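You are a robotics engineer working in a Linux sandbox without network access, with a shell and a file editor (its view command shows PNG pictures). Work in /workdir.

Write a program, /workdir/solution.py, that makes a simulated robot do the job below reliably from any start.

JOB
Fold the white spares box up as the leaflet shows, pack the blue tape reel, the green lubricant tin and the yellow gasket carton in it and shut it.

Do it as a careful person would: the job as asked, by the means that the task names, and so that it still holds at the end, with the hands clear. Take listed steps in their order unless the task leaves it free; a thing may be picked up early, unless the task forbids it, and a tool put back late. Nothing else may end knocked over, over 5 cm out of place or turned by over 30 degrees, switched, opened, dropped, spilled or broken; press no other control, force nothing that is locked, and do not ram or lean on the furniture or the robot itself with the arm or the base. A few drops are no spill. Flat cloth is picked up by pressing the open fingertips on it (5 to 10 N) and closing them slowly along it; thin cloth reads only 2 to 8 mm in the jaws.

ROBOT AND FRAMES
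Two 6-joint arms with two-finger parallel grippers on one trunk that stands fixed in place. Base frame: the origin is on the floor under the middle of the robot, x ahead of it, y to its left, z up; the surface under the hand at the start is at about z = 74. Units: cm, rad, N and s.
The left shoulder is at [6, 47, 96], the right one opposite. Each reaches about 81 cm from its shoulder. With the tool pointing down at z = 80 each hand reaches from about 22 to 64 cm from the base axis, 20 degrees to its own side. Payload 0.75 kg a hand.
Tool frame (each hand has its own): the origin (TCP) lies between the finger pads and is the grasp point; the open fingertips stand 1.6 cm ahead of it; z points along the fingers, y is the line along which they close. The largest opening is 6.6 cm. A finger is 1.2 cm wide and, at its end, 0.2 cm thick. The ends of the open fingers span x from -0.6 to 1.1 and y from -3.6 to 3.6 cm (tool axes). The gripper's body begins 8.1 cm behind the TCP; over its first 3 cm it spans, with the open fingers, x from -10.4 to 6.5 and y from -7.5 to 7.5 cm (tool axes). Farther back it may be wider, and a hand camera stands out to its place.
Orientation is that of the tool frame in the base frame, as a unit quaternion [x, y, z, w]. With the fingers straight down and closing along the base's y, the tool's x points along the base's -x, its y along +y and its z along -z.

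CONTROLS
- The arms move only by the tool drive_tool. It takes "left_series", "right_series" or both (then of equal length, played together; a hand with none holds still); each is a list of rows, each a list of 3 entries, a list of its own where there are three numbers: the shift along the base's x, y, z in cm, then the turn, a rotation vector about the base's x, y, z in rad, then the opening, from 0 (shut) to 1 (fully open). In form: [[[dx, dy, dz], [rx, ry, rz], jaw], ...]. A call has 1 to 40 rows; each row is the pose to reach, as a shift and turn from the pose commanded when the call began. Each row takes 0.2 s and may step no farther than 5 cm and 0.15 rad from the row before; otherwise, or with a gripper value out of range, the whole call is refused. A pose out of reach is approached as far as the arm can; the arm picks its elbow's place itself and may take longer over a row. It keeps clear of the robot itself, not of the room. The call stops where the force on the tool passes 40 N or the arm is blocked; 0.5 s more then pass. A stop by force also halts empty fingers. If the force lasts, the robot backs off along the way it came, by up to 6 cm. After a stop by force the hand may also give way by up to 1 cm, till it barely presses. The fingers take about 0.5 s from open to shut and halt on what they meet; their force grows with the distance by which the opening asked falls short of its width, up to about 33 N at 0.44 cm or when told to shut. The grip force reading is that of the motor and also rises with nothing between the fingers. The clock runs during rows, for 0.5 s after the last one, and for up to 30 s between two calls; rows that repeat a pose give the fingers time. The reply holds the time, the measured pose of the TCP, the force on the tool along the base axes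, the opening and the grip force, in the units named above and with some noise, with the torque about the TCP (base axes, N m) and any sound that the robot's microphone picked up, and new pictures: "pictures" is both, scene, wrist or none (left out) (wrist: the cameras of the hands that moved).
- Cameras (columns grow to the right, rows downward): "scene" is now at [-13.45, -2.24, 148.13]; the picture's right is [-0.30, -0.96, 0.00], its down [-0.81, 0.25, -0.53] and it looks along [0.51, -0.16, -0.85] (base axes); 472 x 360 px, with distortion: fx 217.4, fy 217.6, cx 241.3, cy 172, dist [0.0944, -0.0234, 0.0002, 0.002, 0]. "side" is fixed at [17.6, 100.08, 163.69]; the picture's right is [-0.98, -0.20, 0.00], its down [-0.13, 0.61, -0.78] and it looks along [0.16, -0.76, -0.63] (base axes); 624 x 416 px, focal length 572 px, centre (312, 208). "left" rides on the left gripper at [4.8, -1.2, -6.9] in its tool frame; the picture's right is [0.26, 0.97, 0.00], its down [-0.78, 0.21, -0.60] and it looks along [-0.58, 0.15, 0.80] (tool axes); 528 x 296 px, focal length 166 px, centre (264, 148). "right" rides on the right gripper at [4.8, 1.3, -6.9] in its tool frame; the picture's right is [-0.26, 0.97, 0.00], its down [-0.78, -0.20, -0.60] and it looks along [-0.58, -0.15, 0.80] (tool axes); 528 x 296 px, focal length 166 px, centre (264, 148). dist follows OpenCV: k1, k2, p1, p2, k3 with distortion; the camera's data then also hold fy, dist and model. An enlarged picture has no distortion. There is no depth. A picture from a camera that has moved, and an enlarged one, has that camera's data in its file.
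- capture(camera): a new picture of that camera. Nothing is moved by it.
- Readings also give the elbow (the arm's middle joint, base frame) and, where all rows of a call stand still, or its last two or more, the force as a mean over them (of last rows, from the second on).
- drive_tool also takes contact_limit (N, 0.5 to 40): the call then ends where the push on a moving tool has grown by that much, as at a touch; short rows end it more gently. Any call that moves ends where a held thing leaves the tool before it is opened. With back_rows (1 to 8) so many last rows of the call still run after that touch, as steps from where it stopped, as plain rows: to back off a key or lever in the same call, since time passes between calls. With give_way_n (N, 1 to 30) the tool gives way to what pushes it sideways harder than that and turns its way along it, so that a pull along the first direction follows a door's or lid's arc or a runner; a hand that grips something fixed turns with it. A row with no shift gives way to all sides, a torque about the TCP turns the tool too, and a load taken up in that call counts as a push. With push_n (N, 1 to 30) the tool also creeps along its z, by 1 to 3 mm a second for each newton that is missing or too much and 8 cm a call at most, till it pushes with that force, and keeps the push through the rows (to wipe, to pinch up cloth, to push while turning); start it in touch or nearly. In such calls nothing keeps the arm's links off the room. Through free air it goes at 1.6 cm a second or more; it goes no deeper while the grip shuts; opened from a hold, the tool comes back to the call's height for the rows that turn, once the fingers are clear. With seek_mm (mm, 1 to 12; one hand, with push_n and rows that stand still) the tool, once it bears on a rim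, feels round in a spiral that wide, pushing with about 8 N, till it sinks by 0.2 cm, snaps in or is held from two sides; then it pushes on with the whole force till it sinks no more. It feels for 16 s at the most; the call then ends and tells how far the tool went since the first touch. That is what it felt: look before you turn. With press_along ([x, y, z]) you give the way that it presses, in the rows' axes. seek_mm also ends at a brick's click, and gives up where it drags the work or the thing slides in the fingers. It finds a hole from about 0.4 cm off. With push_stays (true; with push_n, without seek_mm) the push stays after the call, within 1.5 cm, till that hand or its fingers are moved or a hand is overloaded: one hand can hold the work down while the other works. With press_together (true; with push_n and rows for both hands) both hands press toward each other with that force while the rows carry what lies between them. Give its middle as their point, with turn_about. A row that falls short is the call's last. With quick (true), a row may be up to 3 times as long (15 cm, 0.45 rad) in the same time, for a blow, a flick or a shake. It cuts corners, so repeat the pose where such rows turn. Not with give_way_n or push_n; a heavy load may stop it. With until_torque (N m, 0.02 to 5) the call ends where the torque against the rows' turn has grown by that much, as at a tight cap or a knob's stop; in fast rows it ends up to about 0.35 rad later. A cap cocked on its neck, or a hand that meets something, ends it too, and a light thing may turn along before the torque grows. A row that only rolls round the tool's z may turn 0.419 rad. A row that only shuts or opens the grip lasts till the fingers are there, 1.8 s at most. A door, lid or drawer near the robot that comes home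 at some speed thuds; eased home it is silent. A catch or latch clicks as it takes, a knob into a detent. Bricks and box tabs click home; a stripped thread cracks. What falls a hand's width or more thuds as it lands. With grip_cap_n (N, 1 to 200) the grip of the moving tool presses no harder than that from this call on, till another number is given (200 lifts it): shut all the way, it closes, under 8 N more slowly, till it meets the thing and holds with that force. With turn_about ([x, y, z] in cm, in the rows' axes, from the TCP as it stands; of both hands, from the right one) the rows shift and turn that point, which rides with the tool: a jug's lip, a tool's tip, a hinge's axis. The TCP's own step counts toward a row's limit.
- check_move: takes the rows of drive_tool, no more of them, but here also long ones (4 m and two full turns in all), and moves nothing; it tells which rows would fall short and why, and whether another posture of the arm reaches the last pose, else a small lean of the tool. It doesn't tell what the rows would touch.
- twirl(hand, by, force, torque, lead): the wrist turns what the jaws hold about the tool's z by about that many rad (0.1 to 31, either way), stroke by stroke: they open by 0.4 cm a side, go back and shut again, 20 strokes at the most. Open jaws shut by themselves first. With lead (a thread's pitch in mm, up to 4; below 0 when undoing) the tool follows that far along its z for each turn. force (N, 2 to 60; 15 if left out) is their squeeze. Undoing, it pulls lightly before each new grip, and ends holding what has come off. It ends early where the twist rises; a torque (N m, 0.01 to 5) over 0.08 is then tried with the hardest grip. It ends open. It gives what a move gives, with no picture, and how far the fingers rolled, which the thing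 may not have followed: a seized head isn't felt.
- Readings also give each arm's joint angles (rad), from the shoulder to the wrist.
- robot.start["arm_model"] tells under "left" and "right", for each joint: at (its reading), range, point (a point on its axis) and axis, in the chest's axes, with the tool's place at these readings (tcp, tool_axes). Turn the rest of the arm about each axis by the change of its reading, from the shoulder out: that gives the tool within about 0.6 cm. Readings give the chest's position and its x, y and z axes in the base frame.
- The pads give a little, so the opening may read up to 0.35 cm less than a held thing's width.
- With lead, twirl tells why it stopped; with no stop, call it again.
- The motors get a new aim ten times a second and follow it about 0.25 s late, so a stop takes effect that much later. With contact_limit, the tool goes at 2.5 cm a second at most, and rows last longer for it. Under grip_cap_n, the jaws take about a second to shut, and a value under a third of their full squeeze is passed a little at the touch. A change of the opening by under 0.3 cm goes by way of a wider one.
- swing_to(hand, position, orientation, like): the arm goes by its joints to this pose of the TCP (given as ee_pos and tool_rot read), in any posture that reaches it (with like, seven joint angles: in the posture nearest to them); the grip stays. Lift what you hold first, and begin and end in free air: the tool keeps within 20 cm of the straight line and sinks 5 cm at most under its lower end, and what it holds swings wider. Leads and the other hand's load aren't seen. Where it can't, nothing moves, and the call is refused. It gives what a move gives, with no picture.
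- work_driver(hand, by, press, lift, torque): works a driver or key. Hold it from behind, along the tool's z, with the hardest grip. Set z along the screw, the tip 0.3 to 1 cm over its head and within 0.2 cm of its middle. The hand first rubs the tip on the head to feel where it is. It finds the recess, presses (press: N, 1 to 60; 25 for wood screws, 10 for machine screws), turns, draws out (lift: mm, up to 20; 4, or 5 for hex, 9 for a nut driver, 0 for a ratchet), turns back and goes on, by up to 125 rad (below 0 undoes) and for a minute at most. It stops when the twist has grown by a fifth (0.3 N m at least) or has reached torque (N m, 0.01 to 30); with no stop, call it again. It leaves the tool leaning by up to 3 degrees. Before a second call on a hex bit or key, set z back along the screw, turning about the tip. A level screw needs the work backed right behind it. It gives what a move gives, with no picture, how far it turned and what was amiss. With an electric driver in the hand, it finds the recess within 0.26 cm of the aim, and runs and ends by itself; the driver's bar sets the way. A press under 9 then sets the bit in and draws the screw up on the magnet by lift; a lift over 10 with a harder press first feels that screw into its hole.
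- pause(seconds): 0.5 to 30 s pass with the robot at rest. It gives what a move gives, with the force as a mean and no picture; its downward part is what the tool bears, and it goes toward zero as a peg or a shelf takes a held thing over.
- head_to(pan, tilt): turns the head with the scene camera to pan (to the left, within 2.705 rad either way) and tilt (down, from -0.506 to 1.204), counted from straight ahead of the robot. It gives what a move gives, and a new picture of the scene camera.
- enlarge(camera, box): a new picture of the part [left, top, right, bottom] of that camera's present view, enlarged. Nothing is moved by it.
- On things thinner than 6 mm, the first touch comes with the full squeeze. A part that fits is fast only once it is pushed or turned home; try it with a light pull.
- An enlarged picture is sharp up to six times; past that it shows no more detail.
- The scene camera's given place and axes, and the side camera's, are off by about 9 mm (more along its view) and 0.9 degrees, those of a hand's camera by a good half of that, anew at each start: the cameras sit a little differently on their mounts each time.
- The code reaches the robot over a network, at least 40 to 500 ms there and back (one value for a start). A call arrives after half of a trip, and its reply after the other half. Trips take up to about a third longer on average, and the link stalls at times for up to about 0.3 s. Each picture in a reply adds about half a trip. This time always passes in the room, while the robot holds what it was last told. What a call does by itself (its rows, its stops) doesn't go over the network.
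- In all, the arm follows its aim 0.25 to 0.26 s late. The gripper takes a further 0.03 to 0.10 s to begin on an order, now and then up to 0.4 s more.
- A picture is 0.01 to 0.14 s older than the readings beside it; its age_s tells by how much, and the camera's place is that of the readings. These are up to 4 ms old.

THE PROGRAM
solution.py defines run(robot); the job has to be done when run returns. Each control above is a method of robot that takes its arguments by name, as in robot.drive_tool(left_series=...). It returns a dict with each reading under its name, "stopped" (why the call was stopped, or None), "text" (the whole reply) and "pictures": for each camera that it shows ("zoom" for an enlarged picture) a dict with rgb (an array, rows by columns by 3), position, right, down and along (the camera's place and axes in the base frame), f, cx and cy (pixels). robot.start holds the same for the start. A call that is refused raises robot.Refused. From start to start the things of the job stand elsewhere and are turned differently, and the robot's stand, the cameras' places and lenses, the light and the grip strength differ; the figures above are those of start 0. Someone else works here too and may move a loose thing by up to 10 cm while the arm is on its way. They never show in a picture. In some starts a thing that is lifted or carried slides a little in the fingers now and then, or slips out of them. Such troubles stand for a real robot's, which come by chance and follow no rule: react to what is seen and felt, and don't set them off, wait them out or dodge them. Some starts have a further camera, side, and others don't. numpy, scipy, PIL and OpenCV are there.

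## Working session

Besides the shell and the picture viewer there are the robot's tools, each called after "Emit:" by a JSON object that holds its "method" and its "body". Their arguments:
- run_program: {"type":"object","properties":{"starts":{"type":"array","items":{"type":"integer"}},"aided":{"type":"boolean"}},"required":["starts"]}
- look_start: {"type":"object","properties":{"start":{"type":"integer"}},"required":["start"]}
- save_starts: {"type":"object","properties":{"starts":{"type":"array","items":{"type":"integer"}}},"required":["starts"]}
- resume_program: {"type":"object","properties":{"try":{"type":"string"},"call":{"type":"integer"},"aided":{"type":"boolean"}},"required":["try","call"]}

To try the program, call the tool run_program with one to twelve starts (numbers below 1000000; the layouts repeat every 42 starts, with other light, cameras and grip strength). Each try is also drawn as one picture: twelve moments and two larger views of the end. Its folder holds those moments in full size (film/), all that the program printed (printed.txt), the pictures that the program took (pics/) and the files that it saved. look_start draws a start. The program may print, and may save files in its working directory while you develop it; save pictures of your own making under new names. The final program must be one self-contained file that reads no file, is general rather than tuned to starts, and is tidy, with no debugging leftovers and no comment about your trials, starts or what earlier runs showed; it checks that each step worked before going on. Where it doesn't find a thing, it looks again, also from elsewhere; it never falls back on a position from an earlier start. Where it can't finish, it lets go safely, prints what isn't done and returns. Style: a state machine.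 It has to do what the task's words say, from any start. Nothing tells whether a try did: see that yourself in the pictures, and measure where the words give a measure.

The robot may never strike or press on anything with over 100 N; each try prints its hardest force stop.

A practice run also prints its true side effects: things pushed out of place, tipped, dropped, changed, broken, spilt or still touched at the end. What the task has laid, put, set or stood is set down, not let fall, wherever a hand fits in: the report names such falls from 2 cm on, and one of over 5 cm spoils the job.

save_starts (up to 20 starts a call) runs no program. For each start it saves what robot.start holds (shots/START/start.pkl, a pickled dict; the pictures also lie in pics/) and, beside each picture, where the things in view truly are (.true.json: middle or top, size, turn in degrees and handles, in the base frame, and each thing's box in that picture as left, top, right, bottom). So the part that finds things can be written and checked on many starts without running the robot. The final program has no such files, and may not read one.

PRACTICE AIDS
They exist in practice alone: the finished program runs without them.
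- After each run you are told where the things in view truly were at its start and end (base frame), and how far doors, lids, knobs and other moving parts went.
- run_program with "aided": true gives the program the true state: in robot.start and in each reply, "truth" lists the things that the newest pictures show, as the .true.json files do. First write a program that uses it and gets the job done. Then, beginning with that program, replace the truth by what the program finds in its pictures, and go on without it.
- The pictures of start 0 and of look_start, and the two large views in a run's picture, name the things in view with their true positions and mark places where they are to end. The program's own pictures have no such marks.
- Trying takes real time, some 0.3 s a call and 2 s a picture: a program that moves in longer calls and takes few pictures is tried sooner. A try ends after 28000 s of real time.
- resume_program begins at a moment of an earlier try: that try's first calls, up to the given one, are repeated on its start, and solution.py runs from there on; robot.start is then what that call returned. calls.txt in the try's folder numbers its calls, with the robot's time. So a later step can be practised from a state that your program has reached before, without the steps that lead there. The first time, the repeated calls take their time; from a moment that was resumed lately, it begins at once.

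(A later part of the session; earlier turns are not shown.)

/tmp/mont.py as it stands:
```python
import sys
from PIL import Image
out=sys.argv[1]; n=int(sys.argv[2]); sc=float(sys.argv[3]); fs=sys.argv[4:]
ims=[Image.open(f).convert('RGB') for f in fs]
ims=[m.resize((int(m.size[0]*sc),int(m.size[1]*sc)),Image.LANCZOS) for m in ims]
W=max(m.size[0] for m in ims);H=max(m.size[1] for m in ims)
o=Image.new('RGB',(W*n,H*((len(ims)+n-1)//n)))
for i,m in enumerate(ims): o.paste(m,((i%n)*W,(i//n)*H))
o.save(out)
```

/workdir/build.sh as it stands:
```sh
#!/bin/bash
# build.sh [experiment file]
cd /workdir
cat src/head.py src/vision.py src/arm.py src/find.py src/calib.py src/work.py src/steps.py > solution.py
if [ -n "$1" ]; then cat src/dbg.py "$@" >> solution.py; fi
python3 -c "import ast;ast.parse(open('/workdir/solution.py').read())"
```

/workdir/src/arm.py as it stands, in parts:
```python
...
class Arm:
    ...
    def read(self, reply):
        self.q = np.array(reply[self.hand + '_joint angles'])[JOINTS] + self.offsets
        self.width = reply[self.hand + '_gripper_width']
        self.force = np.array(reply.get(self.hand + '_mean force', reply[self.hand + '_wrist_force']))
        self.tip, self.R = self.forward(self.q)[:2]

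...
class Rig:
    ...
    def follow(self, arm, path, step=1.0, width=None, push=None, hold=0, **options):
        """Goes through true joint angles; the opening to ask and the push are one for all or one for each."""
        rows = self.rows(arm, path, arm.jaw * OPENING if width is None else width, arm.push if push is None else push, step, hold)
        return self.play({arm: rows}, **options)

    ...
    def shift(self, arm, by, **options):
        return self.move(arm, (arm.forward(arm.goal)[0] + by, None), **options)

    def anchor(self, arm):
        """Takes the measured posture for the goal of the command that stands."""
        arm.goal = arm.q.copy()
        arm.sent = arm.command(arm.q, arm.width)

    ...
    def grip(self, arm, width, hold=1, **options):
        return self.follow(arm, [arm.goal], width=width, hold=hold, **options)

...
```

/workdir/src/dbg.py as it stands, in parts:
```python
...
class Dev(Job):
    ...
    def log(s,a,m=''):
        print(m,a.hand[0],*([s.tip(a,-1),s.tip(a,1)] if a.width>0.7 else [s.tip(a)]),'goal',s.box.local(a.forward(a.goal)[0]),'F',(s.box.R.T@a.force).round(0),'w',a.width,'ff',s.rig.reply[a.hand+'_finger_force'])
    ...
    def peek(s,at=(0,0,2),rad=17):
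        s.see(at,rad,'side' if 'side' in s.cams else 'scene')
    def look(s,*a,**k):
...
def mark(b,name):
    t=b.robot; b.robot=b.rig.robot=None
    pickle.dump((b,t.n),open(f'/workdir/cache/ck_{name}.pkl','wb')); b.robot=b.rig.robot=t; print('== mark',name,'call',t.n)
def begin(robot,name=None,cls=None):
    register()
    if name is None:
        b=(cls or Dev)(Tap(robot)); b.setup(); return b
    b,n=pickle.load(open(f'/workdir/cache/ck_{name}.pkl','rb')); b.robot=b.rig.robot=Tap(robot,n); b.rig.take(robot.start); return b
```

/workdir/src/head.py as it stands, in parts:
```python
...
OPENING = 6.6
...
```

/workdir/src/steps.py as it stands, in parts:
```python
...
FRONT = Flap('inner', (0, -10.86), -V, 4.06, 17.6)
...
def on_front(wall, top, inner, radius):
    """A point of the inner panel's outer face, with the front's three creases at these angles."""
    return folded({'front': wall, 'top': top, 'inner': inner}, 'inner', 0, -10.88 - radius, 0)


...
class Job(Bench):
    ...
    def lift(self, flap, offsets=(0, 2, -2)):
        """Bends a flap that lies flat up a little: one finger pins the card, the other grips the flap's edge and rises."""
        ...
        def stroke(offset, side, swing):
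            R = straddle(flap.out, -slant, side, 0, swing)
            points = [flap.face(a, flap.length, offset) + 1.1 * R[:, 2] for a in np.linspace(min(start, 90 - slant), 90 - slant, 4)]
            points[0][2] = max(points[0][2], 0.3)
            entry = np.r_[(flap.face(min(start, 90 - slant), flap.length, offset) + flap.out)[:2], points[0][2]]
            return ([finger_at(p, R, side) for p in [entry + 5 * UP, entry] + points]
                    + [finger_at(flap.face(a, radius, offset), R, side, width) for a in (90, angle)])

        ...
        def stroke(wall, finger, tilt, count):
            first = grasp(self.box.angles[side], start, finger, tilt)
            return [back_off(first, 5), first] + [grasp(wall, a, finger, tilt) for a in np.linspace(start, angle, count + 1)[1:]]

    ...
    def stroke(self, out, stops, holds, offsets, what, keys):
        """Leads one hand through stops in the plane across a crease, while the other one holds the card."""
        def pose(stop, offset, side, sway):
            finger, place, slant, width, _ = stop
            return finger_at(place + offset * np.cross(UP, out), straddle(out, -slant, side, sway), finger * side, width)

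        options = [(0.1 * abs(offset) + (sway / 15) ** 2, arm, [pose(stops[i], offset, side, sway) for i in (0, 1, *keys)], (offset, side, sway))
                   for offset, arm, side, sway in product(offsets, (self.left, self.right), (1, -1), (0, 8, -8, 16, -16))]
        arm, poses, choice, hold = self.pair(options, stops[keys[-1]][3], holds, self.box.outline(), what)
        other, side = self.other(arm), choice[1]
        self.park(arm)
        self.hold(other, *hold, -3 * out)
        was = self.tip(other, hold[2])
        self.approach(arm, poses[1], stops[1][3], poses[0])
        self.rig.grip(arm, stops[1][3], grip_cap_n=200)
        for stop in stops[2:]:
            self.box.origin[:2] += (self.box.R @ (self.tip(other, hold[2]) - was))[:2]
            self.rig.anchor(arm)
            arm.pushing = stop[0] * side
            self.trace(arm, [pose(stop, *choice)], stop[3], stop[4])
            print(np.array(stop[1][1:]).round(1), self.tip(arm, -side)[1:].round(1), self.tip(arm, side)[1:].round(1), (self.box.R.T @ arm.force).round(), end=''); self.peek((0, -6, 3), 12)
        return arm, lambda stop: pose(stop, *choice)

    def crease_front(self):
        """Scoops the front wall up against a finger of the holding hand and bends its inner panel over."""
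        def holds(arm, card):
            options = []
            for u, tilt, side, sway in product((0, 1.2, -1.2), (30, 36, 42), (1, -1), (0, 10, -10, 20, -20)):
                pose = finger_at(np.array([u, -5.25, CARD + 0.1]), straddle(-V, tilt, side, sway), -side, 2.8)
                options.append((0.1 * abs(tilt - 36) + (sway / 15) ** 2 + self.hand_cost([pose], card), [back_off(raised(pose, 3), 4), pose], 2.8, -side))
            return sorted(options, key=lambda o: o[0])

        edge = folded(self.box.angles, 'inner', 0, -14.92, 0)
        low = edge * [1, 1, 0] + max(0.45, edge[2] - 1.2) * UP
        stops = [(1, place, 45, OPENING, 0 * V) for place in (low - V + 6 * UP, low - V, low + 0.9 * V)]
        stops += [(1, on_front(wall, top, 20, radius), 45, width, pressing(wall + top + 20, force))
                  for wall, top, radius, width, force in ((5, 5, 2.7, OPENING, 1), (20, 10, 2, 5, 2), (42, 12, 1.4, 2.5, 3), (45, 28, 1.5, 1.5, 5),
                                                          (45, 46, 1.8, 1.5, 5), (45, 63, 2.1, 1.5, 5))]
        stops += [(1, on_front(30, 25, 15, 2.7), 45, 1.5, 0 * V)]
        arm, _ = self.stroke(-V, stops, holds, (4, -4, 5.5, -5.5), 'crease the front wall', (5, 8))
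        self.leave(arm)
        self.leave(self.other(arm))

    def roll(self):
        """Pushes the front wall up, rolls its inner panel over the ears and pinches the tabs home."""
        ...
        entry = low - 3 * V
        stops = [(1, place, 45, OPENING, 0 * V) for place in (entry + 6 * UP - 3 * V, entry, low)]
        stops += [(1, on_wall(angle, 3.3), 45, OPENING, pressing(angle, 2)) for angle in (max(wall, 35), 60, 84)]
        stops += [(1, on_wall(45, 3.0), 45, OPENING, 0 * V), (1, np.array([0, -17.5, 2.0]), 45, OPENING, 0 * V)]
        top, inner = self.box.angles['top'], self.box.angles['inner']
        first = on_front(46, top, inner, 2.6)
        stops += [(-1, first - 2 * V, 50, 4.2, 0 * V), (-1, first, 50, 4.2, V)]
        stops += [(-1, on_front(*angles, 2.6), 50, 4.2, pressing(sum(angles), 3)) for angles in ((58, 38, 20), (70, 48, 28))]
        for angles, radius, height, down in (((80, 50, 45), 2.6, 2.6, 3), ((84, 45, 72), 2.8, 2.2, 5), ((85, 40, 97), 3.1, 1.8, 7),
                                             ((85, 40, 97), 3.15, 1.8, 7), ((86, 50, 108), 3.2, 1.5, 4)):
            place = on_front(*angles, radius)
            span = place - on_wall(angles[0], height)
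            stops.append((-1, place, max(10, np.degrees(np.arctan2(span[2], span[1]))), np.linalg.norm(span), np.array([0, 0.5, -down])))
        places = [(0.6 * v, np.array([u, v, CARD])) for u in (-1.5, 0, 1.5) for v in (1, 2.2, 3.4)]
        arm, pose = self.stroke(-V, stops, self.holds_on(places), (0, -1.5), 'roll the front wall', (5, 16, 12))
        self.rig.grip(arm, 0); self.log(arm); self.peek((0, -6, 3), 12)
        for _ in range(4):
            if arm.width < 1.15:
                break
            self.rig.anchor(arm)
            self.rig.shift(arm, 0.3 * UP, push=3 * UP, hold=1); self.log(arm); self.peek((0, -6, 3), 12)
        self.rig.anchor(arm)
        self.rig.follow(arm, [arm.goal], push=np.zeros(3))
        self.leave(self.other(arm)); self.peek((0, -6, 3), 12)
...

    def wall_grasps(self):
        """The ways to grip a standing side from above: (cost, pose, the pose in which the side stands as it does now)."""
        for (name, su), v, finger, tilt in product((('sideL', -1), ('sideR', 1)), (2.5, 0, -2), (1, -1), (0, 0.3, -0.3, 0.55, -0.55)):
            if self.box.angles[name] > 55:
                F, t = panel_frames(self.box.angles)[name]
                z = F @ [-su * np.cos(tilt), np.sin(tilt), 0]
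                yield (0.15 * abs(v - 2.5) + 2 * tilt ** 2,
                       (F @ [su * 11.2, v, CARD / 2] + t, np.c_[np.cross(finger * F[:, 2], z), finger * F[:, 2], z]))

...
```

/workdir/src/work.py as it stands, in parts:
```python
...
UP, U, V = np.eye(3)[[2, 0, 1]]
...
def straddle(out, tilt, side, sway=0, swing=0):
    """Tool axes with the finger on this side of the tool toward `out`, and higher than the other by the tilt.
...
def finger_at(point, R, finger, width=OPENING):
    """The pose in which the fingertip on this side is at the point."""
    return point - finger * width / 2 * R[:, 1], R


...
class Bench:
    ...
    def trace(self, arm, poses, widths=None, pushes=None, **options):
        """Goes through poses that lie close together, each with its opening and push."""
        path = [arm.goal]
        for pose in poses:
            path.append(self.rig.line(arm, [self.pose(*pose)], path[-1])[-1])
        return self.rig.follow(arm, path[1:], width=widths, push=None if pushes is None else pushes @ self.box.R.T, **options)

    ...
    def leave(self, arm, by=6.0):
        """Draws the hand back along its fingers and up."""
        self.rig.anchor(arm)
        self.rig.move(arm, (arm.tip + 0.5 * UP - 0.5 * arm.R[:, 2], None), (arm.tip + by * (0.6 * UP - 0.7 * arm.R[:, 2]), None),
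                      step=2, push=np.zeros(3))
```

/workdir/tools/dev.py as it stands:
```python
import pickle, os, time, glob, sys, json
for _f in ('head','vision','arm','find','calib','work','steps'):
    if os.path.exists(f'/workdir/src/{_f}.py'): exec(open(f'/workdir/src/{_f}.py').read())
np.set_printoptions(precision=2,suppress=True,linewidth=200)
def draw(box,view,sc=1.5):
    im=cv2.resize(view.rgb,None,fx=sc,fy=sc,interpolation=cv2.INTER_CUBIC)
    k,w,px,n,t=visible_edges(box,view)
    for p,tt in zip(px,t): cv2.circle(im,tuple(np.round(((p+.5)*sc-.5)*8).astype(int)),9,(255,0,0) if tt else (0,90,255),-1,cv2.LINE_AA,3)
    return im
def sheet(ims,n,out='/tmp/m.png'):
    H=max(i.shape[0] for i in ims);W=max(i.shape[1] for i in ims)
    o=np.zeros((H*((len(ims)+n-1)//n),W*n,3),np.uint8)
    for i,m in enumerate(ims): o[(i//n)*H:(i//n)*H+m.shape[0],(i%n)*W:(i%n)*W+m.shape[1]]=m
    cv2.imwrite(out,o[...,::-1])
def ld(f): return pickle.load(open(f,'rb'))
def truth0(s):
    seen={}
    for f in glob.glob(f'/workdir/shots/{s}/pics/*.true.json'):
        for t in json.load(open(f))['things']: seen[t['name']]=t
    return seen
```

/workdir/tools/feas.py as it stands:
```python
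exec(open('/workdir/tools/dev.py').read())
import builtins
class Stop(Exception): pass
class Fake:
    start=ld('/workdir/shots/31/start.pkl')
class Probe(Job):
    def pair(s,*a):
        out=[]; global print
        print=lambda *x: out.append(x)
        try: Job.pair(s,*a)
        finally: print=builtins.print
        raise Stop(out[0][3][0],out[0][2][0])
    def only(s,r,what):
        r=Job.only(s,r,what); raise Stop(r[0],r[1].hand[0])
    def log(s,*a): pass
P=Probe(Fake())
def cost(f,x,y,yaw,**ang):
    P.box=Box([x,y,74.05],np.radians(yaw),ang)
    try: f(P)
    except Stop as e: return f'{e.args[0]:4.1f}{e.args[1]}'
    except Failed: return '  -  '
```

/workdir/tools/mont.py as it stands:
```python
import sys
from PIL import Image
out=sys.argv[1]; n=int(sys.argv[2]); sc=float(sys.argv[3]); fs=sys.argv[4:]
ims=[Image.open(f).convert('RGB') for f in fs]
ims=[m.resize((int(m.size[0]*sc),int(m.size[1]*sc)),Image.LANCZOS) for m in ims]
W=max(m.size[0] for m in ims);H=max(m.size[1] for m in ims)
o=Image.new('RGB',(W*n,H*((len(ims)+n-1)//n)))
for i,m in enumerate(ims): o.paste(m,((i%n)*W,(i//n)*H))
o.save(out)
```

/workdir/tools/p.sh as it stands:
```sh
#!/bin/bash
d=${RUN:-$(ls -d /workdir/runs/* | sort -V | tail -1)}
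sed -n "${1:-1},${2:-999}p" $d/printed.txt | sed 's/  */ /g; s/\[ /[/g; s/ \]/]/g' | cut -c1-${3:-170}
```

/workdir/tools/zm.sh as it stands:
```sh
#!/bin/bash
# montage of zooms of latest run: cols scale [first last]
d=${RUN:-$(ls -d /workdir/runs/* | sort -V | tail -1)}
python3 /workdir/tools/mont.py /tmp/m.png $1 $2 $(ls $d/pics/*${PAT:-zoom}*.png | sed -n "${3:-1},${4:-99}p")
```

```bash
cd /workdir && python3 - <<'E'
s=open('src/steps.py').read()
a=s.index("        self.rig.grip(arm, 0); self.log(arm); self.peek((0, -6, 3), 12)")
b=s.index("    def wall_grasps")
s=s[:a]+"        return arm\n\n"+s[b:]
s=s.replace("""        for angles, radius, height, down in (((80, 50, 45), 2.6, 2.6, 3), ((84, 45, 72), 2.8, 2.2, 5), ((85, 40, 97), 3.1, 1.8, 7),
                                             ((85, 40, 97), 3.15, 1.8, 7), ((86, 50, 108), 3.2, 1.5, 4)):""",
"""        for angles, radius, height, down in (((80, 60, 35), 2.6, 2.6, 3), ((84, 65, 52), 2.8, 2.2, 4), ((85, 70, 67), 3.1, 1.8, 4),
                                             ((85, 70, 67), 3.15, 1.8, 4), ((86, 75, 80), 3.3, 1.5, 1)):""")
open('src/steps.py','w').write(s)
E
cat > /tmp/e.py <<'E'
def run(robot):
    b=begin(robot,'lf2'); rig=b.rig; L,Rr=b.left,b.right; robot=b.robot
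    for a in (L,Rr): rig.anchor(a)
    b.watch=('front','top','inner')
    b.look()
    for _ in range(3):
        if b.box.angles['top']+b.box.angles['inner']>6: break
        b.lift(FRONT); b.look()
    b.crease_front(); b.look(); mark(b,'cr2')
    arm=b.roll(); mark(b,'pinch')
    rig.anchor(arm); rig.follow(arm,[arm.goal],push=np.zeros(3),width=0,hold=1); b.log(arm); b.peek((0,-6,3),12)
    for _ in range(3):
        if arm.width<1.15: break
        rig.anchor(arm)
        rig.shift(arm, 0.2 * UP, push=2 * UP, hold=1); b.log(arm); b.peek((0, -6, 3), 12)
E
./build.sh /tmp/e.py; ls runs | tail -8
```

```text
041_start31
042_start31
043_start31
044_start31
045_start31
046_start31
047_start31
048_start31
```

Emit:
{"method": "resume_program", "body": {"try": "043_start31", "call": 231, "aided": true}}

```text
start 31: the program ran to its end; ended at 721 s after 93 calls; force stops 0; side effects: spares box is still touched; spares box front is still touched; spares box roll is still touched; spares box inner is still touched; picture: runs/049_start31/film.png
truly, at the start (base frame, cm): white spares box middle [33.6, -0.5, 74.1], turned -74.0 degrees; blue tape reel middle [49.9, -18.2, 74.8], turned -95.0 degrees; white spares box inside top [33.7, -0.5, 74.3], turned -74.0 degrees; green lubricant tin middle [34.8, -20.5, 74.9], turned -124.0 degrees; yellow gasket carton middle [58.3, -18.8, 74.9], turned 120.0 degrees; black diffuser middle [36.1, -34.2, 75.2], turned -90.0 degrees; black diffuser middle [27.3, -34.2, 75.2], turned -90.0 degrees; black diffuser middle [44.9, -34.2, 75.2], turned -90.0 degrees; white spares box back wall middle [41.3, 1.8, 74.1], turned to -0.0 degrees (shut 90.0, open 0.0); white spares box left side middle [30.4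, 10.3, 74.1], turned to 0.0 degrees (shut 90.0, open 0.0); white spares box left back ear middle [38.1, 12.6, 74.1], turned to 0.0 degrees (shut 90.0, open 0.0); cream impeller middle [36.1, -43.0, 75.0], turned -73.0 degrees; white spares box front wall middle [25.8, -2.8, 74.1], turned to -0.0 degrees (shut 90.0, open 0.0); white spares box left front ear middle [22.4, 8.0, 74.1], turned to -0.0 degrees (shut 90.0, open 0.0); white spares box wall top middle [23.4, -3.5, 74.1], turned to -0.0 degrees (shut 90.0, open 0.0); cream impeller middle [27.3, -43.0, 75.0], turned -90.0 degrees
truly, at the end (base frame, cm): white spares box middle [32.9, 4.3, 74.1], turned 8.0 degrees; blue tape reel middle [49.9, -18.2, 74.8], turned -95.0 degrees; white spares box inside top [32.9, 4.4, 74.3], turned 8.0 degrees; green lubricant tin middle [34.8, -20.5, 74.9], turned -124.0 degrees; yellow gasket carton middle [58.3, -18.8, 74.9], turned 120.0 degrees; white spares box front wall middle [33.7, -1.6, 76.3], turned to 89.6 degrees (shut 90.0, open 0.0); white spares box wall top middle [33.7, -1.7, 78.8], turned to -5.9 degrees (shut 90.0, open 0.0); white spares box inner wall middle [33.8, -1.8, 81.2], turned to 3.5 degrees (shut 90.0, open 0.0); white spares box back wall middle [31.8, 12.2, 74.1], turned to 0.5 degrees (shut 90.0, open 0.0); white spares box right front ear middle [40.2, -0.2, 76.4], turned to 93.4 degrees (shut 90.0, open 0.0); white spares box right back ear middle [38.9, 10.9, 76.4], turned to 85.9 degrees (shut 90.0, open 0.0); white spares box left back ear middle [24.8, 9.4, 76.7], turned to 74.0 degrees (shut 90.0, open 0.0); white spares box left front ear middle [26.8, -2.1, 76.8], turned to 93.2 degrees (shut 90.0, open 0.0); white spares box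 left side middle [23.4, 2.9, 76.3], turned to 79.0 degrees (shut 90.0, open 0.0); white spares box right side middle [42.1, 5.6, 76.3], turned to 86.9 degrees (shut 90.0, open 0.0); white spares box lid middle [30.7, 19.7, 74.2], turned to -0.1 degrees (shut 90.0, open 0.0)
truly, parts that move: white spares box back wall turns from 90 (shut) to 0 (open) degrees: -0 at the start, -0.1 to 1.6 on the way, 0.5 at the end; white spares box left side turns from 90 (shut) to 0 (open) degrees: 0 at the start, 0 to 79 on the way, 79 at the end; white spares box left back ear turns from 90 (shut) to 0 (open) degrees: 0 at the start, 0 to 74 on the way, 74 at the end; white spares box front wall turns from 90 (shut) to 0 (open) degrees: -0 at the start, -0.2 to 90.7 on the way, 89.6 at the end; white spares box left front ear turns from 90 (shut) to 0 (open) degrees: -0 at the start, -0 to 93.2 on the way, 93.2 at the end; white spares box wall top turns from 90 (shut) to 0 (open) degrees: -0 at the start, -6 to 15.1 on the way, -5.9 at the end; white spares box inner wall turns from 90 (shut) to 0 (open) degrees: -0.4 at the start, -0.4 to 37.2 on the way, 3.5 at the end; white spares box right front ear turns from 90 (shut) to 0 (open) degrees: 82.4 at the start, 82.4 to 93.5 on the way, 93.4 at the end

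[-8.4  5.6] [-7.8  6.8] [-9.1  5.6] [ -9. -18.  12.]   see ([33.0, 4.0, 74.1], 3.0, 0) front 48 top 14 inner 25
[-7.6  5.6] [-7.2  6.8] [-8.5  5.5] [ -9. -23.  17.]   see ([32.8, 4.4, 74.1], 7.0, 0) front 47 top 15 inner 25
   STOP 275 stopped in row 4 (right hand): the held thing left the tool; the commanded pose is now the measured one
[-11.1   5.3] [-9.1  5.7] [-10.4   4.4] [-4. -4.  0.]   see ([32.8, 4.4, 74.1], 7.0, 0) front 36 top 6 inner 18
   see ([32.8, 4.4, 74.1], 8.0, 0) front 23 top 4 inner 15
== mark cr2 call 279
   pair roll the front wall right [8.8 1.6 7.1 3.1] [ 0 -1 -8] hold [0.   3.4  0.43] [ 0.04 -0.67 -0.74] 3.0
[-9.1  0.8] [-4.6  5.3] [-9.3  0.7] [-4. -4.  2.]   see ([32.9, 4.1, 74.1], 8.0, 0) front 23 top 4 inner 15
[-8.7  1.9] [-3.9  6.4] [-8.5  1.8] [ 1. -1. -7.]   see ([32.9, 4.1, 74.1], 8.0, 0) front 40 top 4 inner 15
[-7.7  2.9] [-3.5  7.1] [-8.1  2.5] [ 1. -5. -8.]   see ([32.9, 4.1, 74.3], 8.0, 1) front 50 top 4 inner 15 back 2
[-6.4  3.4] [-1.7  8.1] [-6.4  3.5] [-4. -7. -1.]   see ([32.9, 4.1, 74.1], 8.0, 0) earFR 90 earFL 90 front 91 top 4 inner 15
[-8.1  2.2] [-3.3  7.4] [-8.   2.8] [2. 0. 1.]   see ([32.9, 4.1, 74.1], 8.0, 0) front 59 top 4 inner 15
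[-17.5   2. ] [-12.4   6.7] [-17.   2.] [ 5.  2. -4.]   see ([32.9, 4.1, 74.1], 8.0, 0) front 38 top 3 inner 14
[-12.6   6. ] [-12.7   6. ] [-15.5   2.8] [-3. -0.  1.]   see ([32.9, 4.1, 74.1], 8.0, 0) front 33 top 2 inner 13
[-10.6   6. ] [-10.4   6.2] [-13.1   3. ] [-5. -3.  2.]   see ([32.9, 4.1, 74.1], 8.0, 0) front 33 top 2 inner 13
[-7.1  6.8] [-6.8  6.8] [-9.5  3.6] [-4. -4.  2.]   see ([32.9, 4.1, 74.1], 8.0, 0) front 48 top 2 inner 13
[-5.   6.3] [-5.6  5.8] [-8.4  2.6] [-4. -4.  3.]   see ([32.9, 4.1, 74.1], 8.0, 0) front 54 top 2 inner 13
[-3.6  5.2] [-4.4  4.8] [-7.3  2.3] [-5. -8.  2.]   see ([32.9, 4.1, 74.1], 8.0, 0) front 68 top 2 inner 13
[-3.1  3.9] [-3.8  3.9] [-6.9  2.3] [-5. -9.  2.]   see ([32.9, 4.1, 74.1], 8.0, 0) front 75 top 2 inner 13
[-3.3  2.7] [-3.3  3.2] [-6.3  2.3] [ -4. -11.   4.]   see ([32.9, 4.1, 74.1], 8.0, 0) front 90 top 2 inner 13
[-3.3  2.7] [-3.4  2.8] [-6.4  2. ] [ -3. -11.   5.]   see ([32.9, 4.1, 74.1], 8.0, 0) front 90 top 2 inner 13
[-3.9  1.8] [-3.9  2.4] [-6.3  2. ] [ -5. -16.   6.]   see ([32.9, 4.2, 74.1], 8.0, 0) earFR 92 front 91 top 2 inner 13
== mark pinch call 322
 r [ 0.55 -6.03  1.95] goal [ 0.49 -5.14  2.21] F [ -6. -21.   9.] w 0.36 ff 23.1
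   see ([32.9, 4.2, 74.1], 8.0, 0) sideR 87 earFL 93 front 90 top -6 inner 4
```

```bash
cd /workdir && tools/p.sh 1 22 200; tools/zm.sh 4 0.55 3 14
```

```text
 see ([33.5, 2.4, 74.2], 1.0, 0) sideR 89 sideL 79 earBR 86 earBL 74 earFR 82 earFL 84 top 1
 lift inner right 2.3 [-2. -8.82 0.28] -1 0
 see ([33.1, 3.7, 74.2], 2.0, 0) top 3 inner 14
 pair crease the front wall right [2. 1.2 0.7 3.3] [5.5 -1. 0.] hold [-1.2 -6.38 1.2] [0. -0.59 -0.81] 2.8
[-13.9 0.4] [-9.4 5.1] [-14.1 0.4] [-4. -3. 1.] see ([33.1, 3.8, 74.1], 2.0, 0) top 3 inner 14
[-13.3 1.9] [-8.6 6.2] [-13.3 1.6] [0. -3. -4.] see ([33.1, 3.8, 74.1], 2.0, 0) front 6 top 6 inner 19
[-11.9 3.4] [-8.5 6.8] [-12.1 3.2] [-2. -5. -3.] see ([33.1, 3.8, 74.1], 2.0, 0) front 16 top 11 inner 25
[-10. 4.9] [-7.7 7.2] [-9.5 5.3] [-1. -5. -3.] see ([33.1, 3.8, 74.1], 2.0, 0) earFR 84 front 48 top 11 inner 24
[-9.2 5.3] [-8.1 6.8] [-9.3 5.6] [-4. -13. 5.] see ([33.0, 3.8, 74.1], 2.0, 0) front 48 top 12 inner 25
[-8.4 5.6] [-7.8 6.8] [-9.1 5.6] [-9. -18. 12.] see ([33.0, 4.0, 74.1], 3.0, 0) front 48 top 14 inner 25
[-7.6 5.6] [-7.2 6.8] [-8.5 5.5] [-9. -23. 17.] see ([32.8, 4.4, 74.1], 7.0, 0) front 47 top 15 inner 25
 STOP 275 stopped in row 4 (right hand): the held thing left the tool; the commanded pose is now the measured one
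[-11.1 5.3] [-9.1 5.7] [-10.4 4.4] [-4. -4. 0.] see ([32.8, 4.4, 74.1], 7.0, 0) front 36 top 6 inner 18
 see ([32.8, 4.4, 74.1], 8.0, 0) front 23 top 4 inner 15
== mark cr2 call 279
 pair roll the front wall right [8.8 1.6 7.1 3.1] [0 -1 -8] hold [0. 3.4 0.43] [0.04 -0.67 -0.74] 3.0
[-9.1 0.8] [-4.6 5.3] [-9.3 0.7] [-4. -4. 2.] see ([32.9, 4.1, 74.1], 8.0, 0) front 23 top 4 inner 15
[-8.7 1.9] [-3.9 6.4] [-8.5 1.8] [1. -1. -7.] see ([32.9, 4.1, 74.1], 8.0, 0) front 40 top 4 inner 15
[-7.7 2.9] [-3.5 7.1] [-8.1 2.5] [1. -5. -8.] see ([32.9, 4.1, 74.3], 8.0, 1) front 50 top 4 inner 15 back 2
[-6.4 3.4] [-1.7 8.1] [-6.4 3.5] [-4. -7. -1.] see ([32.9, 4.1, 74.1], 8.0, 0) earFR 90 earFL 90 front 91 top 4 inner 15
[-8.1 2.2] [-3.3 7.4] [-8. 2.8] [2. 0. 1.] see ([32.9, 4.1, 74.1], 8.0, 0) front 59 top 4 inner 15
[-17.5 2.] [-12.4 6.7] [-17. 2.] [5. 2. -4.] see ([32.9, 4.1, 74.1], 8.0, 0) front 38 top 3 inner 14
```

View /tmp/m.png

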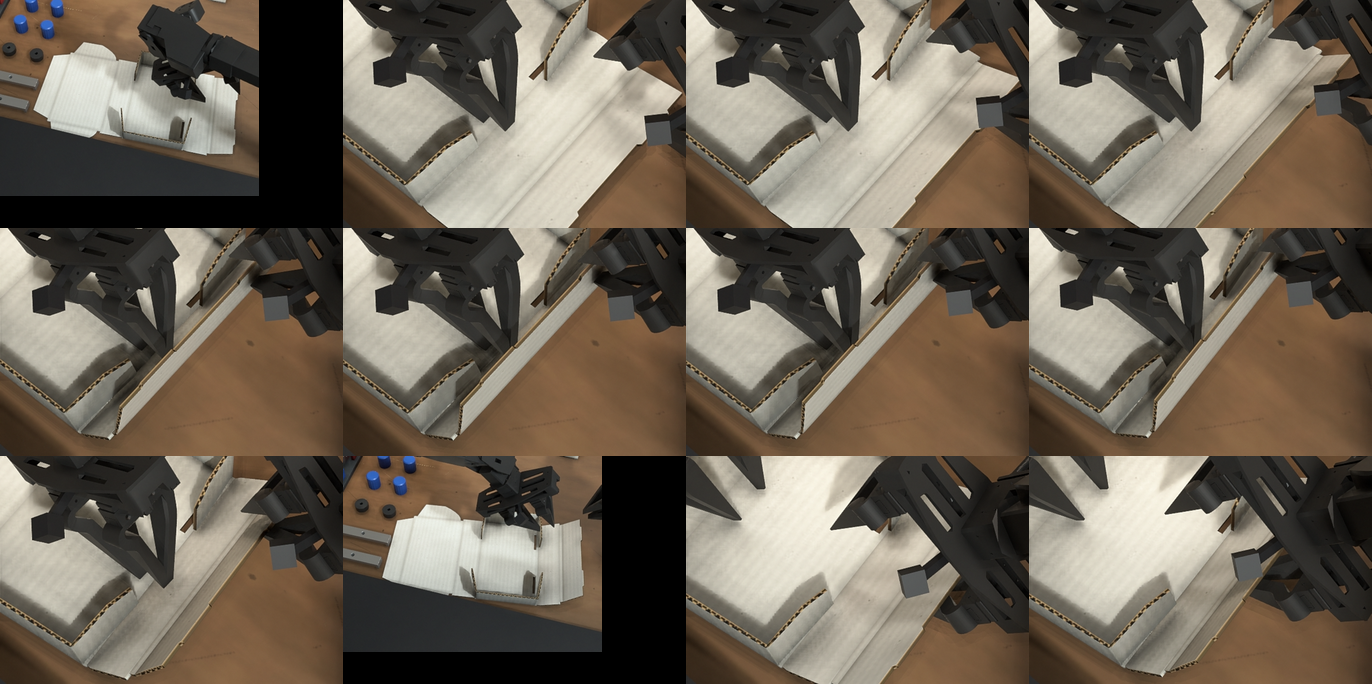

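```bash
cd /workdir && python3 - <<'E'
s=open('src/steps.py').read()
a=s.index("                  for wall, top, radius, width, force in ((5, 5, 2.7")
b=s.index("        arm, _ = self.stroke(-V, stops, holds")
s=s[:a]+"""                  for wall, top, radius, width, force in ((5, 5, 2.7, OPENING, 1), (20, 10, 1.8, OPENING, 2), (42, 12, 1.0, 4.8, 3), (45, 30, 1.1, 4.8, 6),
                                                          (45, 50, 1.3, 4.8, 6), (45, 68, 1.6, 4.8, 5))]
        stops += [(1, on_front(30, 25, 15, 2.7), 45, OPENING, 0 * V)]
"""+s[b:]
open('src/steps.py','w').write(s)
E
sed -i "s/    b.crease_front(); b.look(); mark(b,'cr2')/    mark(b,'lf3'); b.crease_front(); b.look(); mark(b,'cr2')\n    if b.box.angles['top']+b.box.angles['inner']<35: return/" /tmp/e.py
./build.sh /tmp/e.py
cat > /tmp/t.py <<'E'
exec(open('/workdir/tools/feas.py').read())
A=dict(sideL=80,sideR=88,earFL=84,earFR=84,earBL=80,earBR=84,top=3,inner=14)
for x in (33,35,37):
    print(x,[cost(lambda p:p.crease_front(),x,y,0,**A) for y in (0,4,8)])
E
python3 /tmp/t.py
```

```text
33 [' 2.1r', ' 2.3r', ' 2.5r']
35 [' 1.9r', ' 2.1r', ' 2.2r']
37 [' 1.8r', ' 1.9r', ' 2.0r']
```

Emit:
{"method": "resume_program", "body": {"try": "043_start31", "call": 231, "aided": true}}

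```text
start 31: the program ran to its end; ended at 720 s after 93 calls; force stops 0; side effects: spares box is still touched; spares box front is still touched; spares box inner is still touched; picture: runs/050_start31/film.png
truly, at the start (base frame, cm): white spares box middle [33.6, -0.5, 74.1], turned -74.0 degrees; blue tape reel middle [49.9, -18.2, 74.8], turned -95.0 degrees; white spares box inside top [33.7, -0.5, 74.3], turned -74.0 degrees; green lubricant tin middle [34.8, -20.5, 74.9], turned -124.0 degrees; yellow gasket carton middle [58.3, -18.8, 74.9], turned 120.0 degrees; black diffuser middle [36.1, -34.2, 75.2], turned -90.0 degrees; black diffuser middle [27.3, -34.2, 75.2], turned -90.0 degrees; black diffuser middle [44.9, -34.2, 75.2], turned -90.0 degrees; white spares box back wall middle [41.3, 1.8, 74.1], turned to -0.0 degrees (shut 90.0, open 0.0); white spares box left side middle [30.4, 10.3, 74.1], turned to 0.0 degrees (shut 90.0, open 0.0); white spares box left back ear middle [38.1, 12.6, 74.1], turned to 0.0 degrees (shut 90.0, open 0.0); cream impeller middle [36.1, -43.0, 75.0], turned -73.0 degrees; white spares box front wall middle [25.8, -2.8, 74.1], turned to -0.0 degrees (shut 90.0, open 0.0); white spares box left front ear middle [22.4, 8.0, 74.1], turned to -0.0 degrees (shut 90.0, open 0.0); white spares box wall top middle [23.4, -3.5, 74.1], turned to -0.0 degrees (shut 90.0, open 0.0); cream impeller middle [27.3, -43.0, 75.0], turned -90.0 degrees
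truly, at the end (base frame, cm): white spares box middle [33.2, 3.2, 74.2], turned 2.0 degrees; blue tape reel middle [49.9, -18.2, 74.8], turned -95.0 degrees; white spares box inside top [33.2, 3.4, 74.3], turned 2.0 degrees; green lubricant tin middle [34.8, -20.5, 74.9], turned -124.0 degrees; yellow gasket carton middle [58.3, -18.8, 74.9], turned 120.0 degrees; white spares box wall top middle [33.4, -2.3, 78.5], turned to 97.5 degrees (shut 90.0, open 0.0); white spares box front wall middle [33.4, -2.7, 76.4], turned to 89.3 degrees (shut 90.0, open 0.0); white spares box inner wall middle [33.3, -1.2, 76.5], turned to 58.9 degrees (shut 90.0, open 0.0); white spares box back wall middle [32.9, 11.3, 74.1], turned to 0.7 degrees (shut 90.0, open 0.0); white spares box right front ear middle [39.8, -2.1, 76.4], turned to 89.6 degrees (shut 90.0, open 0.0); white spares box right back ear middle [39.7, 9.2, 76.3], turned to 86.0 degrees (shut 90.0, open 0.0); white spares box left front ear middle [27.0, -2.6, 76.3], turned to 89.6 degrees (shut 90.0, open 0.0); white spares box left back ear middle [26.2, 9.2, 76.3], turned to 73.9 degrees (shut 90.0, open 0.0); white spares box right side middle [42.3, 3.6, 76.3], turned to 90.2 degrees (shut 90.0, open 0.0); white spares box left side middle [24.1, 2.9, 76.3], turned to 90.5 degrees (shut 90.0, open 0.0); white spares box lid middle [32.6, 18.8, 74.2], turned to -0.1 degrees (shut 90.0, open 0.0)
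truly, parts that move: white spares box back wall turns from 90 (shut) to 0 (open) degrees: -0 at the start, -0 to 1.7 on the way, 0.7 at the end; white spares box left side turns from 90 (shut) to 0 (open) degrees: 0 at the start, 0 to 90.5 on the way, 90.5 at the end; white spares box left back ear turns from 90 (shut) to 0 (open) degrees: 0 at the start, 0 to 73.9 on the way, 73.9 at the end; white spares box front wall turns from 90 (shut) to 0 (open) degrees: -0 at the start, -0.3 to 90.6 on the way, 89.3 at the end; white spares box left front ear turns from 90 (shut) to 0 (open) degrees: -0 at the start, -0 to 96.9 on the way, 89.6 at the end; white spares box wall top turns from 90 (shut) to 0 (open) degrees: -0 at the start, -0 to 97.9 on the way, 97.5 at the end; white spares box inner wall turns from 90 (shut) to 0 (open) degrees: -0.4 at the start, -0.4 to 58.9 on the way, 58.9 at the end; white spares box right front ear turns from 90 (shut) to 0 (open) degrees: 82.4 at the start, 82.4 to 90.3 on the way, 89.6 at the end
e front wall right [8.7 1.8 6.6 2.5] [ 0 -1 -8] hold [0.   3.4  0.43] [-0.16 -0.65 -0.74] 1.0
[-9.  1.] [-4.4  5.7] [-9.  1.] [-4. -4.  1.]   see ([33.2, 3.2, 74.1], 2.0, 0) front 25 top 19 inner 17
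[-8.7  1.9] [-3.8  6.5] [-8.4  1.8] [-0. -2. -6.]   see ([33.2, 3.2, 74.1], 2.0, 0) front 39 top 19 inner 17
[-7.7  2.9] [-3.4  7. ] [-8.1  2.3] [ 1. -4. -8.]   see ([33.2, 3.2, 74.2], 2.0, 1) front 49 top 19 inner 17
[-6.4  3.4] [-2.   7.9] [-6.7  3.3] [-1. -6. -8.]   see ([33.2, 3.2, 74.3], 2.0, 2) earFR 88 earFL 87 front 79 top 19 inner 17 back 2
[-8.1  2.2] [-3.2  7.4] [-7.8  2.7] [ 1. -0.  0.]   see ([33.2, 3.2, 74.1], 2.0, 0) front 58 top 19 inner 17
[-17.5   2. ] [-12.6   7.1] [-17.2   2.4] [ 4.  3. -3.]   see ([33.2, 3.2, 74.1], 2.0, 0) front 34 top 17 inner 16
[-11.7   6.4] [-11.9   6.3] [-14.7   3. ] [-3. -3.  3.]   see ([33.2, 3.2, 74.1], 2.0, 0) front 34 top 17 inner 16
[-9.7  6.4] [-9.6  6.5] [-12.3   3.3] [-4. -4.  3.]   see ([33.2, 3.2, 74.1], 2.0, 0) front 50 top 20 inner 18
[-7.1  6.8] [-6.8  6.9] [-9.5  3.6] [-4. -5.  3.]   see ([33.2, 3.2, 74.1], 2.0, 0) front 69 top 26 inner 21
[-5.   6.3] [-5.1  6.4] [-7.8  3.1] [-2. -5.  6.]   see ([33.2, 3.2, 74.1], 2.0, 0) front 78 top 36 inner 29
[-3.6  5.2] [-3.5  5.3] [-6.4  2.7] [-3. -4.  7.]   see ([33.2, 3.2, 74.1], 2.0, 0) sideL 80 earFR 90 earFL 97 front 91 top 46 inner 36
[-3.1  3.9] [-3.4  3.6] [-6.5  2.1] [-5. -5.  6.]   see ([33.2, 3.2, 74.1], 2.0, 0) sideL 88 earFL 94 front 91 top 82 inner 35
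[-3.3  2.7] [-3.3  2.8] [-6.2  2. ] [-5. -6.  5.]   see ([33.2, 3.2, 74.1], 2.0, 0) sideL 90 earFL 92 front 90 top 95 inner 34
[-3.3  2.7] [-3.3  2.8] [-6.2  2. ] [-3. -5.  6.]   see ([33.2, 3.2, 74.1], 2.0, 0) front 90 top 96 inner 34
[-3.9  1.8] [-3.7  2.4] [-6.1  2. ] [-5. -8.  8.]   see ([33.2, 3.2, 74.1], 2.0, 0) front 90 top 98 inner 44
== mark pinch call 316
 r [ 0.2  -6.1   1.96] [ 0.23 -4.32  2.26] goal [ 0.14 -4.91  2.2 ] F [-2. -6. 12.] w 1.8 ff 21.6
   see ([33.2, 3.2, 74.1], 2.0, 0) sideR 90 front 90 top 98 inner 58
 r [ 0.14 -6.1   1.97] [ 0.17 -4.32  2.27] goal [ 0.21 -5.21  2.31] F [-3. -7. -1.] w 1.8 ff 21.9
   see ([33.2, 3.2, 74.1], 2.0, 0) front 90 top 98 inner 58
 r [ 0.18 -6.04  2.02] [ 0.22 -4.27  2.32] goal [ 0.16 -5.21  2.32] F [-3. -7. -3.] w 1.8 ff 21.9
   see ([33.2, 3.2, 74.2], 2.0, 0) earFL 90 front 90 top 98 inner 58
 r [ 0.13 -6.09  2.05] [ 0.16 -4.31  2.35] goal [ 0.2  -5.16  2.37] F [-3. -7. -4.] w 1.8 ff 20.8
   see ([33.2, 3.2, 74.2], 2.0, 0) front 89 top 98 inner 59
```

```bash
cd /workdir && tools/p.sh 1 16 200; cat > /tmp/e.py <<'E'
def run(robot):
    b=begin(robot,'pinch'); rig=b.rig; L,Rr=b.left,b.right; robot=b.robot
    arm=Rr; side=-1
    for a in (L,Rr): rig.anchor(a)
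    b.watch=('front','top','inner')
    pk=lambda: (b.log(arm), b.peek((0,-6,3),12))
    rig.follow(arm,[arm.goal],push=np.zeros(3)); pk()
    b.leave(L,10); pk()
    def pose(P,slant,w): return finger_at(np.array([0,*P]), straddle(-V,-slant,side,-8), -side, w)
    arm.pushing=-side
    for P,s,w in (((-3.65,2.1),0,2.7),((-3.55,1.8),-12,3.1),((-3.5,1.6),-24,3.6)):
        rig.anchor(arm); b.trace(arm,[pose(P,s,w)],w,np.array([0,0,-1.0])); pk()
    for P,s,w in (((-4.2,1.7),-24,2.8),((-4.9,1.6),-22,2.0),((-5.1,1.6),-12,1.0)):
        rig.anchor(arm); b.trace(arm,[pose(P,s,w)],w,np.array([0,0,-3.0]),hold=1); pk()
    rig.anchor(arm); b.trace(arm,[pose((-5.1,1.5),0,0.95)],0.5,np.array([0,0,-8.0]),hold=1); pk()
    rig.anchor(arm); b.trace(arm,[pose((-4,2.2),0,3)],3,np.zeros(3),hold=1); pk()
    b.leave(arm); b.look(); mark(b,'front')
E
./build.sh /tmp/e.py
```

```text
 see ([33.5, 2.4, 74.2], 1.0, 0) sideR 89 sideL 79 earBR 86 earBL 74 earFR 82 earFL 84 top 1
 lift inner right 2.3 [-2. -8.82 0.28] -1 0
 see ([33.5, 3.1, 74.2], 2.0, 0) top 1 inner 15
== mark lf3 call 246
 pair crease the front wall right [2.1 1.3 0.6 2.7] [5.5 -1. 0.] hold [-1.2 -6.38 1.2] [0. -0.59 -0.81] 2.8
[-13.9 0.4] [-9.4 5.1] [-14.1 0.4] [-4. -3. 2.] see ([33.5, 3.0, 74.1], 2.0, 0) front 1 top 2 inner 16
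[-13.3 1.9] [-8.6 6.3] [-13.3 1.6] [-1. -4. -3.] see ([33.5, 3.0, 74.1], 2.0, 0) front 6 top 5 inner 23
[-11.8 3.2] [-7.3 8.1] [-11.9 3.4] [-2. -6. -3.] see ([33.5, 3.0, 74.1], 2.0, 0) front 20 top 9 inner 28
[-9.9 4.5] [-6.2 8.5] [-9.5 5.] [-4. -7. 2.] see ([33.5, 3.0, 74.1], 2.0, 0) earFR 85 front 50 top 7 inner 24
[-9.2 4.9] [-5.7 8.5] [-9.1 5.1] [-3. -13. 3.] see ([33.5, 3.0, 74.1], 2.0, 0) front 51 top 12 inner 29
[-8.5 5.1] [-5.4 8.5] [-8.9 5.1] [-3. -16. 8.] see ([33.5, 3.0, 74.1], 2.0, 0) front 51 top 20 inner 34
[-7.7 5.1] [-4.8 8.3] [-8.2 5.] [-6. -17. 13.] see ([33.5, 3.1, 74.1], 2.0, 0) front 51 top 42 inner 32
[-11.1 5.3] [-5.7 9.2] [-10.4 4.6] [6. 3. -4.] see ([33.5, 3.1, 74.1], 2.0, 0) front 36 top 22 inner 19
 see ([33.2, 3.3, 74.2], 2.0, 0) front 25 top 19 inner 17
== mark cr2 call 274
 pair roll the front wall right [8.7 1.8 6.6 2.5] [0 -1 -8] hold [0. 3.4 0.43] [-0.16 -0.65 -0.74] 1.0
```

Emit:
{"method": "resume_program", "body": {"try": "050_start31", "call": 316, "aided": true}}

```text
start 31: the program crashed; ended at 722 s after 8 calls; force stops 0; side effects: spares box front is still touched; spares box inner is still touched; picture: runs/051_start31/film.png
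truly, at the start (base frame, cm): white spares box middle [33.6, -0.5, 74.1], turned -74.0 degrees; blue tape reel middle [49.9, -18.2, 74.8], turned -95.0 degrees; white spares box inside top [33.7, -0.5, 74.3], turned -74.0 degrees; green lubricant tin middle [34.8, -20.5, 74.9], turned -124.0 degrees; yellow gasket carton middle [58.3, -18.8, 74.9], turned 120.0 degrees; black diffuser middle [36.1, -34.2, 75.2], turned -90.0 degrees; black diffuser middle [27.3, -34.2, 75.2], turned -90.0 degrees; black diffuser middle [44.9, -34.2, 75.2], turned -90.0 degrees; white spares box back wall middle [41.3, 1.8, 74.1], turned to -0.0 degrees (shut 90.0, open 0.0); white spares box left side middle [30.4, 10.3, 74.1], turned to 0.0 degrees (shut 90.0, open 0.0); white spares box left back ear middle [38.1, 12.6, 74.1], turned to 0.0 degrees (shut 90.0, open 0.0); cream impeller middle [36.1, -43.0, 75.0], turned -73.0 degrees; white spares box front wall middle [25.8, -2.8, 74.1], turned to -0.0 degrees (shut 90.0, open 0.0); white spares box left front ear middle [22.4, 8.0, 74.1], turned to -0.0 degrees (shut 90.0, open 0.0); white spares box wall top middle [23.4, -3.5, 74.1], turned to -0.0 degrees (shut 90.0, open 0.0); cream impeller middle [27.3, -43.0, 75.0], turned -90.0 degrees
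truly, at the end (base frame, cm): white spares box middle [33.1, 2.8, 74.1], turned 2.0 degrees; blue tape reel middle [49.9, -18.2, 74.8], turned -95.0 degrees; white spares box inside top [33.1, 3.0, 74.3], turned 2.0 degrees; green lubricant tin middle [34.8, -20.5, 74.9], turned -124.0 degrees; yellow gasket carton middle [58.3, -18.8, 74.9], turned 120.0 degrees; white spares box inner wall middle [33.2, -1.3, 76.6], turned to 50.2 degrees (shut 90.0, open 0.0); white spares box wall top middle [33.2, -2.7, 78.4], turned to 97.9 degrees (shut 90.0, open 0.0); white spares box front wall middle [33.2, -3.1, 76.3], turned to 90.0 degrees (shut 90.0, open 0.0); white spares box right front ear middle [39.6, -2.6, 76.3], turned to 89.6 degrees (shut 90.0, open 0.0); white spares box left front ear middle [26.8, -3.0, 76.3], turned to 89.6 degrees (shut 90.0, open 0.0); white spares box right side middle [42.2, 3.1, 76.3], turned to 90.5 degrees (shut 90.0, open 0.0); white spares box left side middle [23.9, 2.6, 76.3], turned to 90.5 degrees (shut 90.0, open 0.0); white spares box right back ear middle [39.6, 8.7, 76.3], turned to 86.0 degrees (shut 90.0, open 0.0); white spares box back wall middle [32.8, 10.9, 74.2], turned to 0.1 degrees (shut 90.0, open 0.0); white spares box left back ear middle [26.1, 8.9, 76.3], turned to 73.9 degrees (shut 90.0, open 0.0); white spares box lid middle [32.6, 18.4, 74.2], turned to 0.0 degrees (shut 90.0, open 0.0)
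truly, parts that move: white spares box back wall turns from 90 (shut) to 0 (open) degrees: -0 at the start, -0 to 1 on the way, 0.1 at the end; white spares box left side turns from 90 (shut) to 0 (open) degrees: 0 at the start, 0 to 90.5 on the way, 90.5 at the end; white spares box left back ear turns from 90 (shut) to 0 (open) degrees: 0 at the start, 0 to 73.9 on the way, 73.9 at the end; white spares box front wall turns from 90 (shut) to 0 (open) degrees: -0 at the start, -0.3 to 90 on the way, 90 at the end; white spares box left front ear turns from 90 (shut) to 0 (open) degrees: -0 at the start, -0 to 96 on the way, 89.6 at the end; white spares box wall top turns from 90 (shut) to 0 (open) degrees: -0 at the start, -0 to 98 on the way, 97.9 at the end; white spares box inner wall turns from 90 (shut) to 0 (open) degrees: -0.4 at the start, -0.4 to 50.2 on the way, 50.2 at the end; white spares box right front ear turns from 90 (shut) to 0 (open) degrees: 82.4 at the start, 82.4 to 91.9 on the way, 89.6 at the end
 r [ 0.07 -6.05  1.94] [ 0.11 -3.61  2.39] goal [ 0.19 -4.8   2.27] F [-5. -7.  8.] w 2.48 ff 4.9
   see ([33.1, 3.3, 74.1], 2.0, 0) sideR 90 sideL 90 earBR 86 earBL 74 earFR 91 earFL 91 front 90 top 98 inner 44
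 r [ 0.08 -5.92  1.98] [ 0.12 -3.5   2.43] goal [ 0.19 -4.8   2.27] F [-3. -6.  8.] w 2.47 ff 4.3
   see ([33.1, 3.4, 74.1], 3.0, 0) front 90 top 98 inner 44
 r [ 0.15 -6.17  2.04] [ 0.14 -3.42  2.06] goal [-0.  -5.   2.1] F [-5. -5.  5.] w 2.75 ff 0.6
   see ([33.1, 3.4, 74.1], 3.0, 0) front 90 top 98 inner 46
 r [-0.03 -6.86  2.11] [-0.02 -3.79  1.43] goal [-0.   -5.07  2.12] F [-5. -9.  3.] w 3.15 ff 2.1
   see ([33.1, 2.8, 74.1], 2.0, 0) earFL 90 front 90 top 98 inner 50
Traceback (most recent call last):
  File "solution.py", line 1372, in run
    rig.anchor(arm); b.trace(arm,[pose(P,s,w)],w,np.array([0,0,-1.0])); pk()
                     ~~~~~~~^^^^^^^^^^^^^^^^^^^^^^^^^^^^^^^^^^^^^^^^^^
  File "solution.py", line 923, in trace
    path.append(self.rig.line(arm, [self.pose(*pose)], path[-1])[-1])
                ~~~~~~~~~~~~~^^^^^^^^^^^^^^^^^^^^^^^^^^^^^^^^^^^
  File "solution.py", line 513, in line
    raise Failed(f'the {arm.hand} hand cannot reach {np.round(tip, 1)}')
sol.Failed: the right hand cannot reach [33.6 -2.  76.4]
```

```bash
cd /workdir && cat > /tmp/e.py <<'E'
def run(robot):
    b=begin(robot,'pinch'); rig=b.rig; L,Rr=b.left,b.right; robot=b.robot
    arm=Rr; side=-1
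    for a in (L,Rr): rig.anchor(a)
    b.watch=('front','top','inner')
    pk=lambda: (b.log(arm), b.peek((0,-6,3),12))
    rig.follow(arm,[arm.goal],push=np.zeros(3))
    b.leave(L,10)
    def pose(P,slant,w): return finger_at(np.array([0,*P]), straddle(-V,-slant,side,-8), -side, w)
    arm.pushing=-side
    for P,s,w in (((-3.55,2.1),0,2.8),((-3.4,1.6),-8,3.1)):
        rig.anchor(arm); b.trace(arm,[pose(P,s,w)],w,np.array([0,0,-1.0])); pk()
    for P,s,w in (((-4.2,1.5),-8,2.0),((-4.9,1.5),-4,1.0)):
        rig.anchor(arm); b.trace(arm,[pose(P,s,w)],w-0.5,np.array([0,0,-1.0]),hold=1); pk()
    rig.anchor(arm); b.trace(arm,[pose((-5.1,1.4),0,0.95)],0.,np.array([0,0,-1.0]),hold=1); pk()
    rig.anchor(arm); b.trace(arm,[pose((-5.1,1.2),0,0.95)],0.5,np.array([0,0,-8.0]),hold=1); pk()
    rig.anchor(arm); b.trace(arm,[pose((-4,2.2),0,3)],3,np.zeros(3),hold=1); pk()
    b.leave(arm); b.look(); mark(b,'front')
E
./build.sh /tmp/e.py
```

```text
(no output)
```

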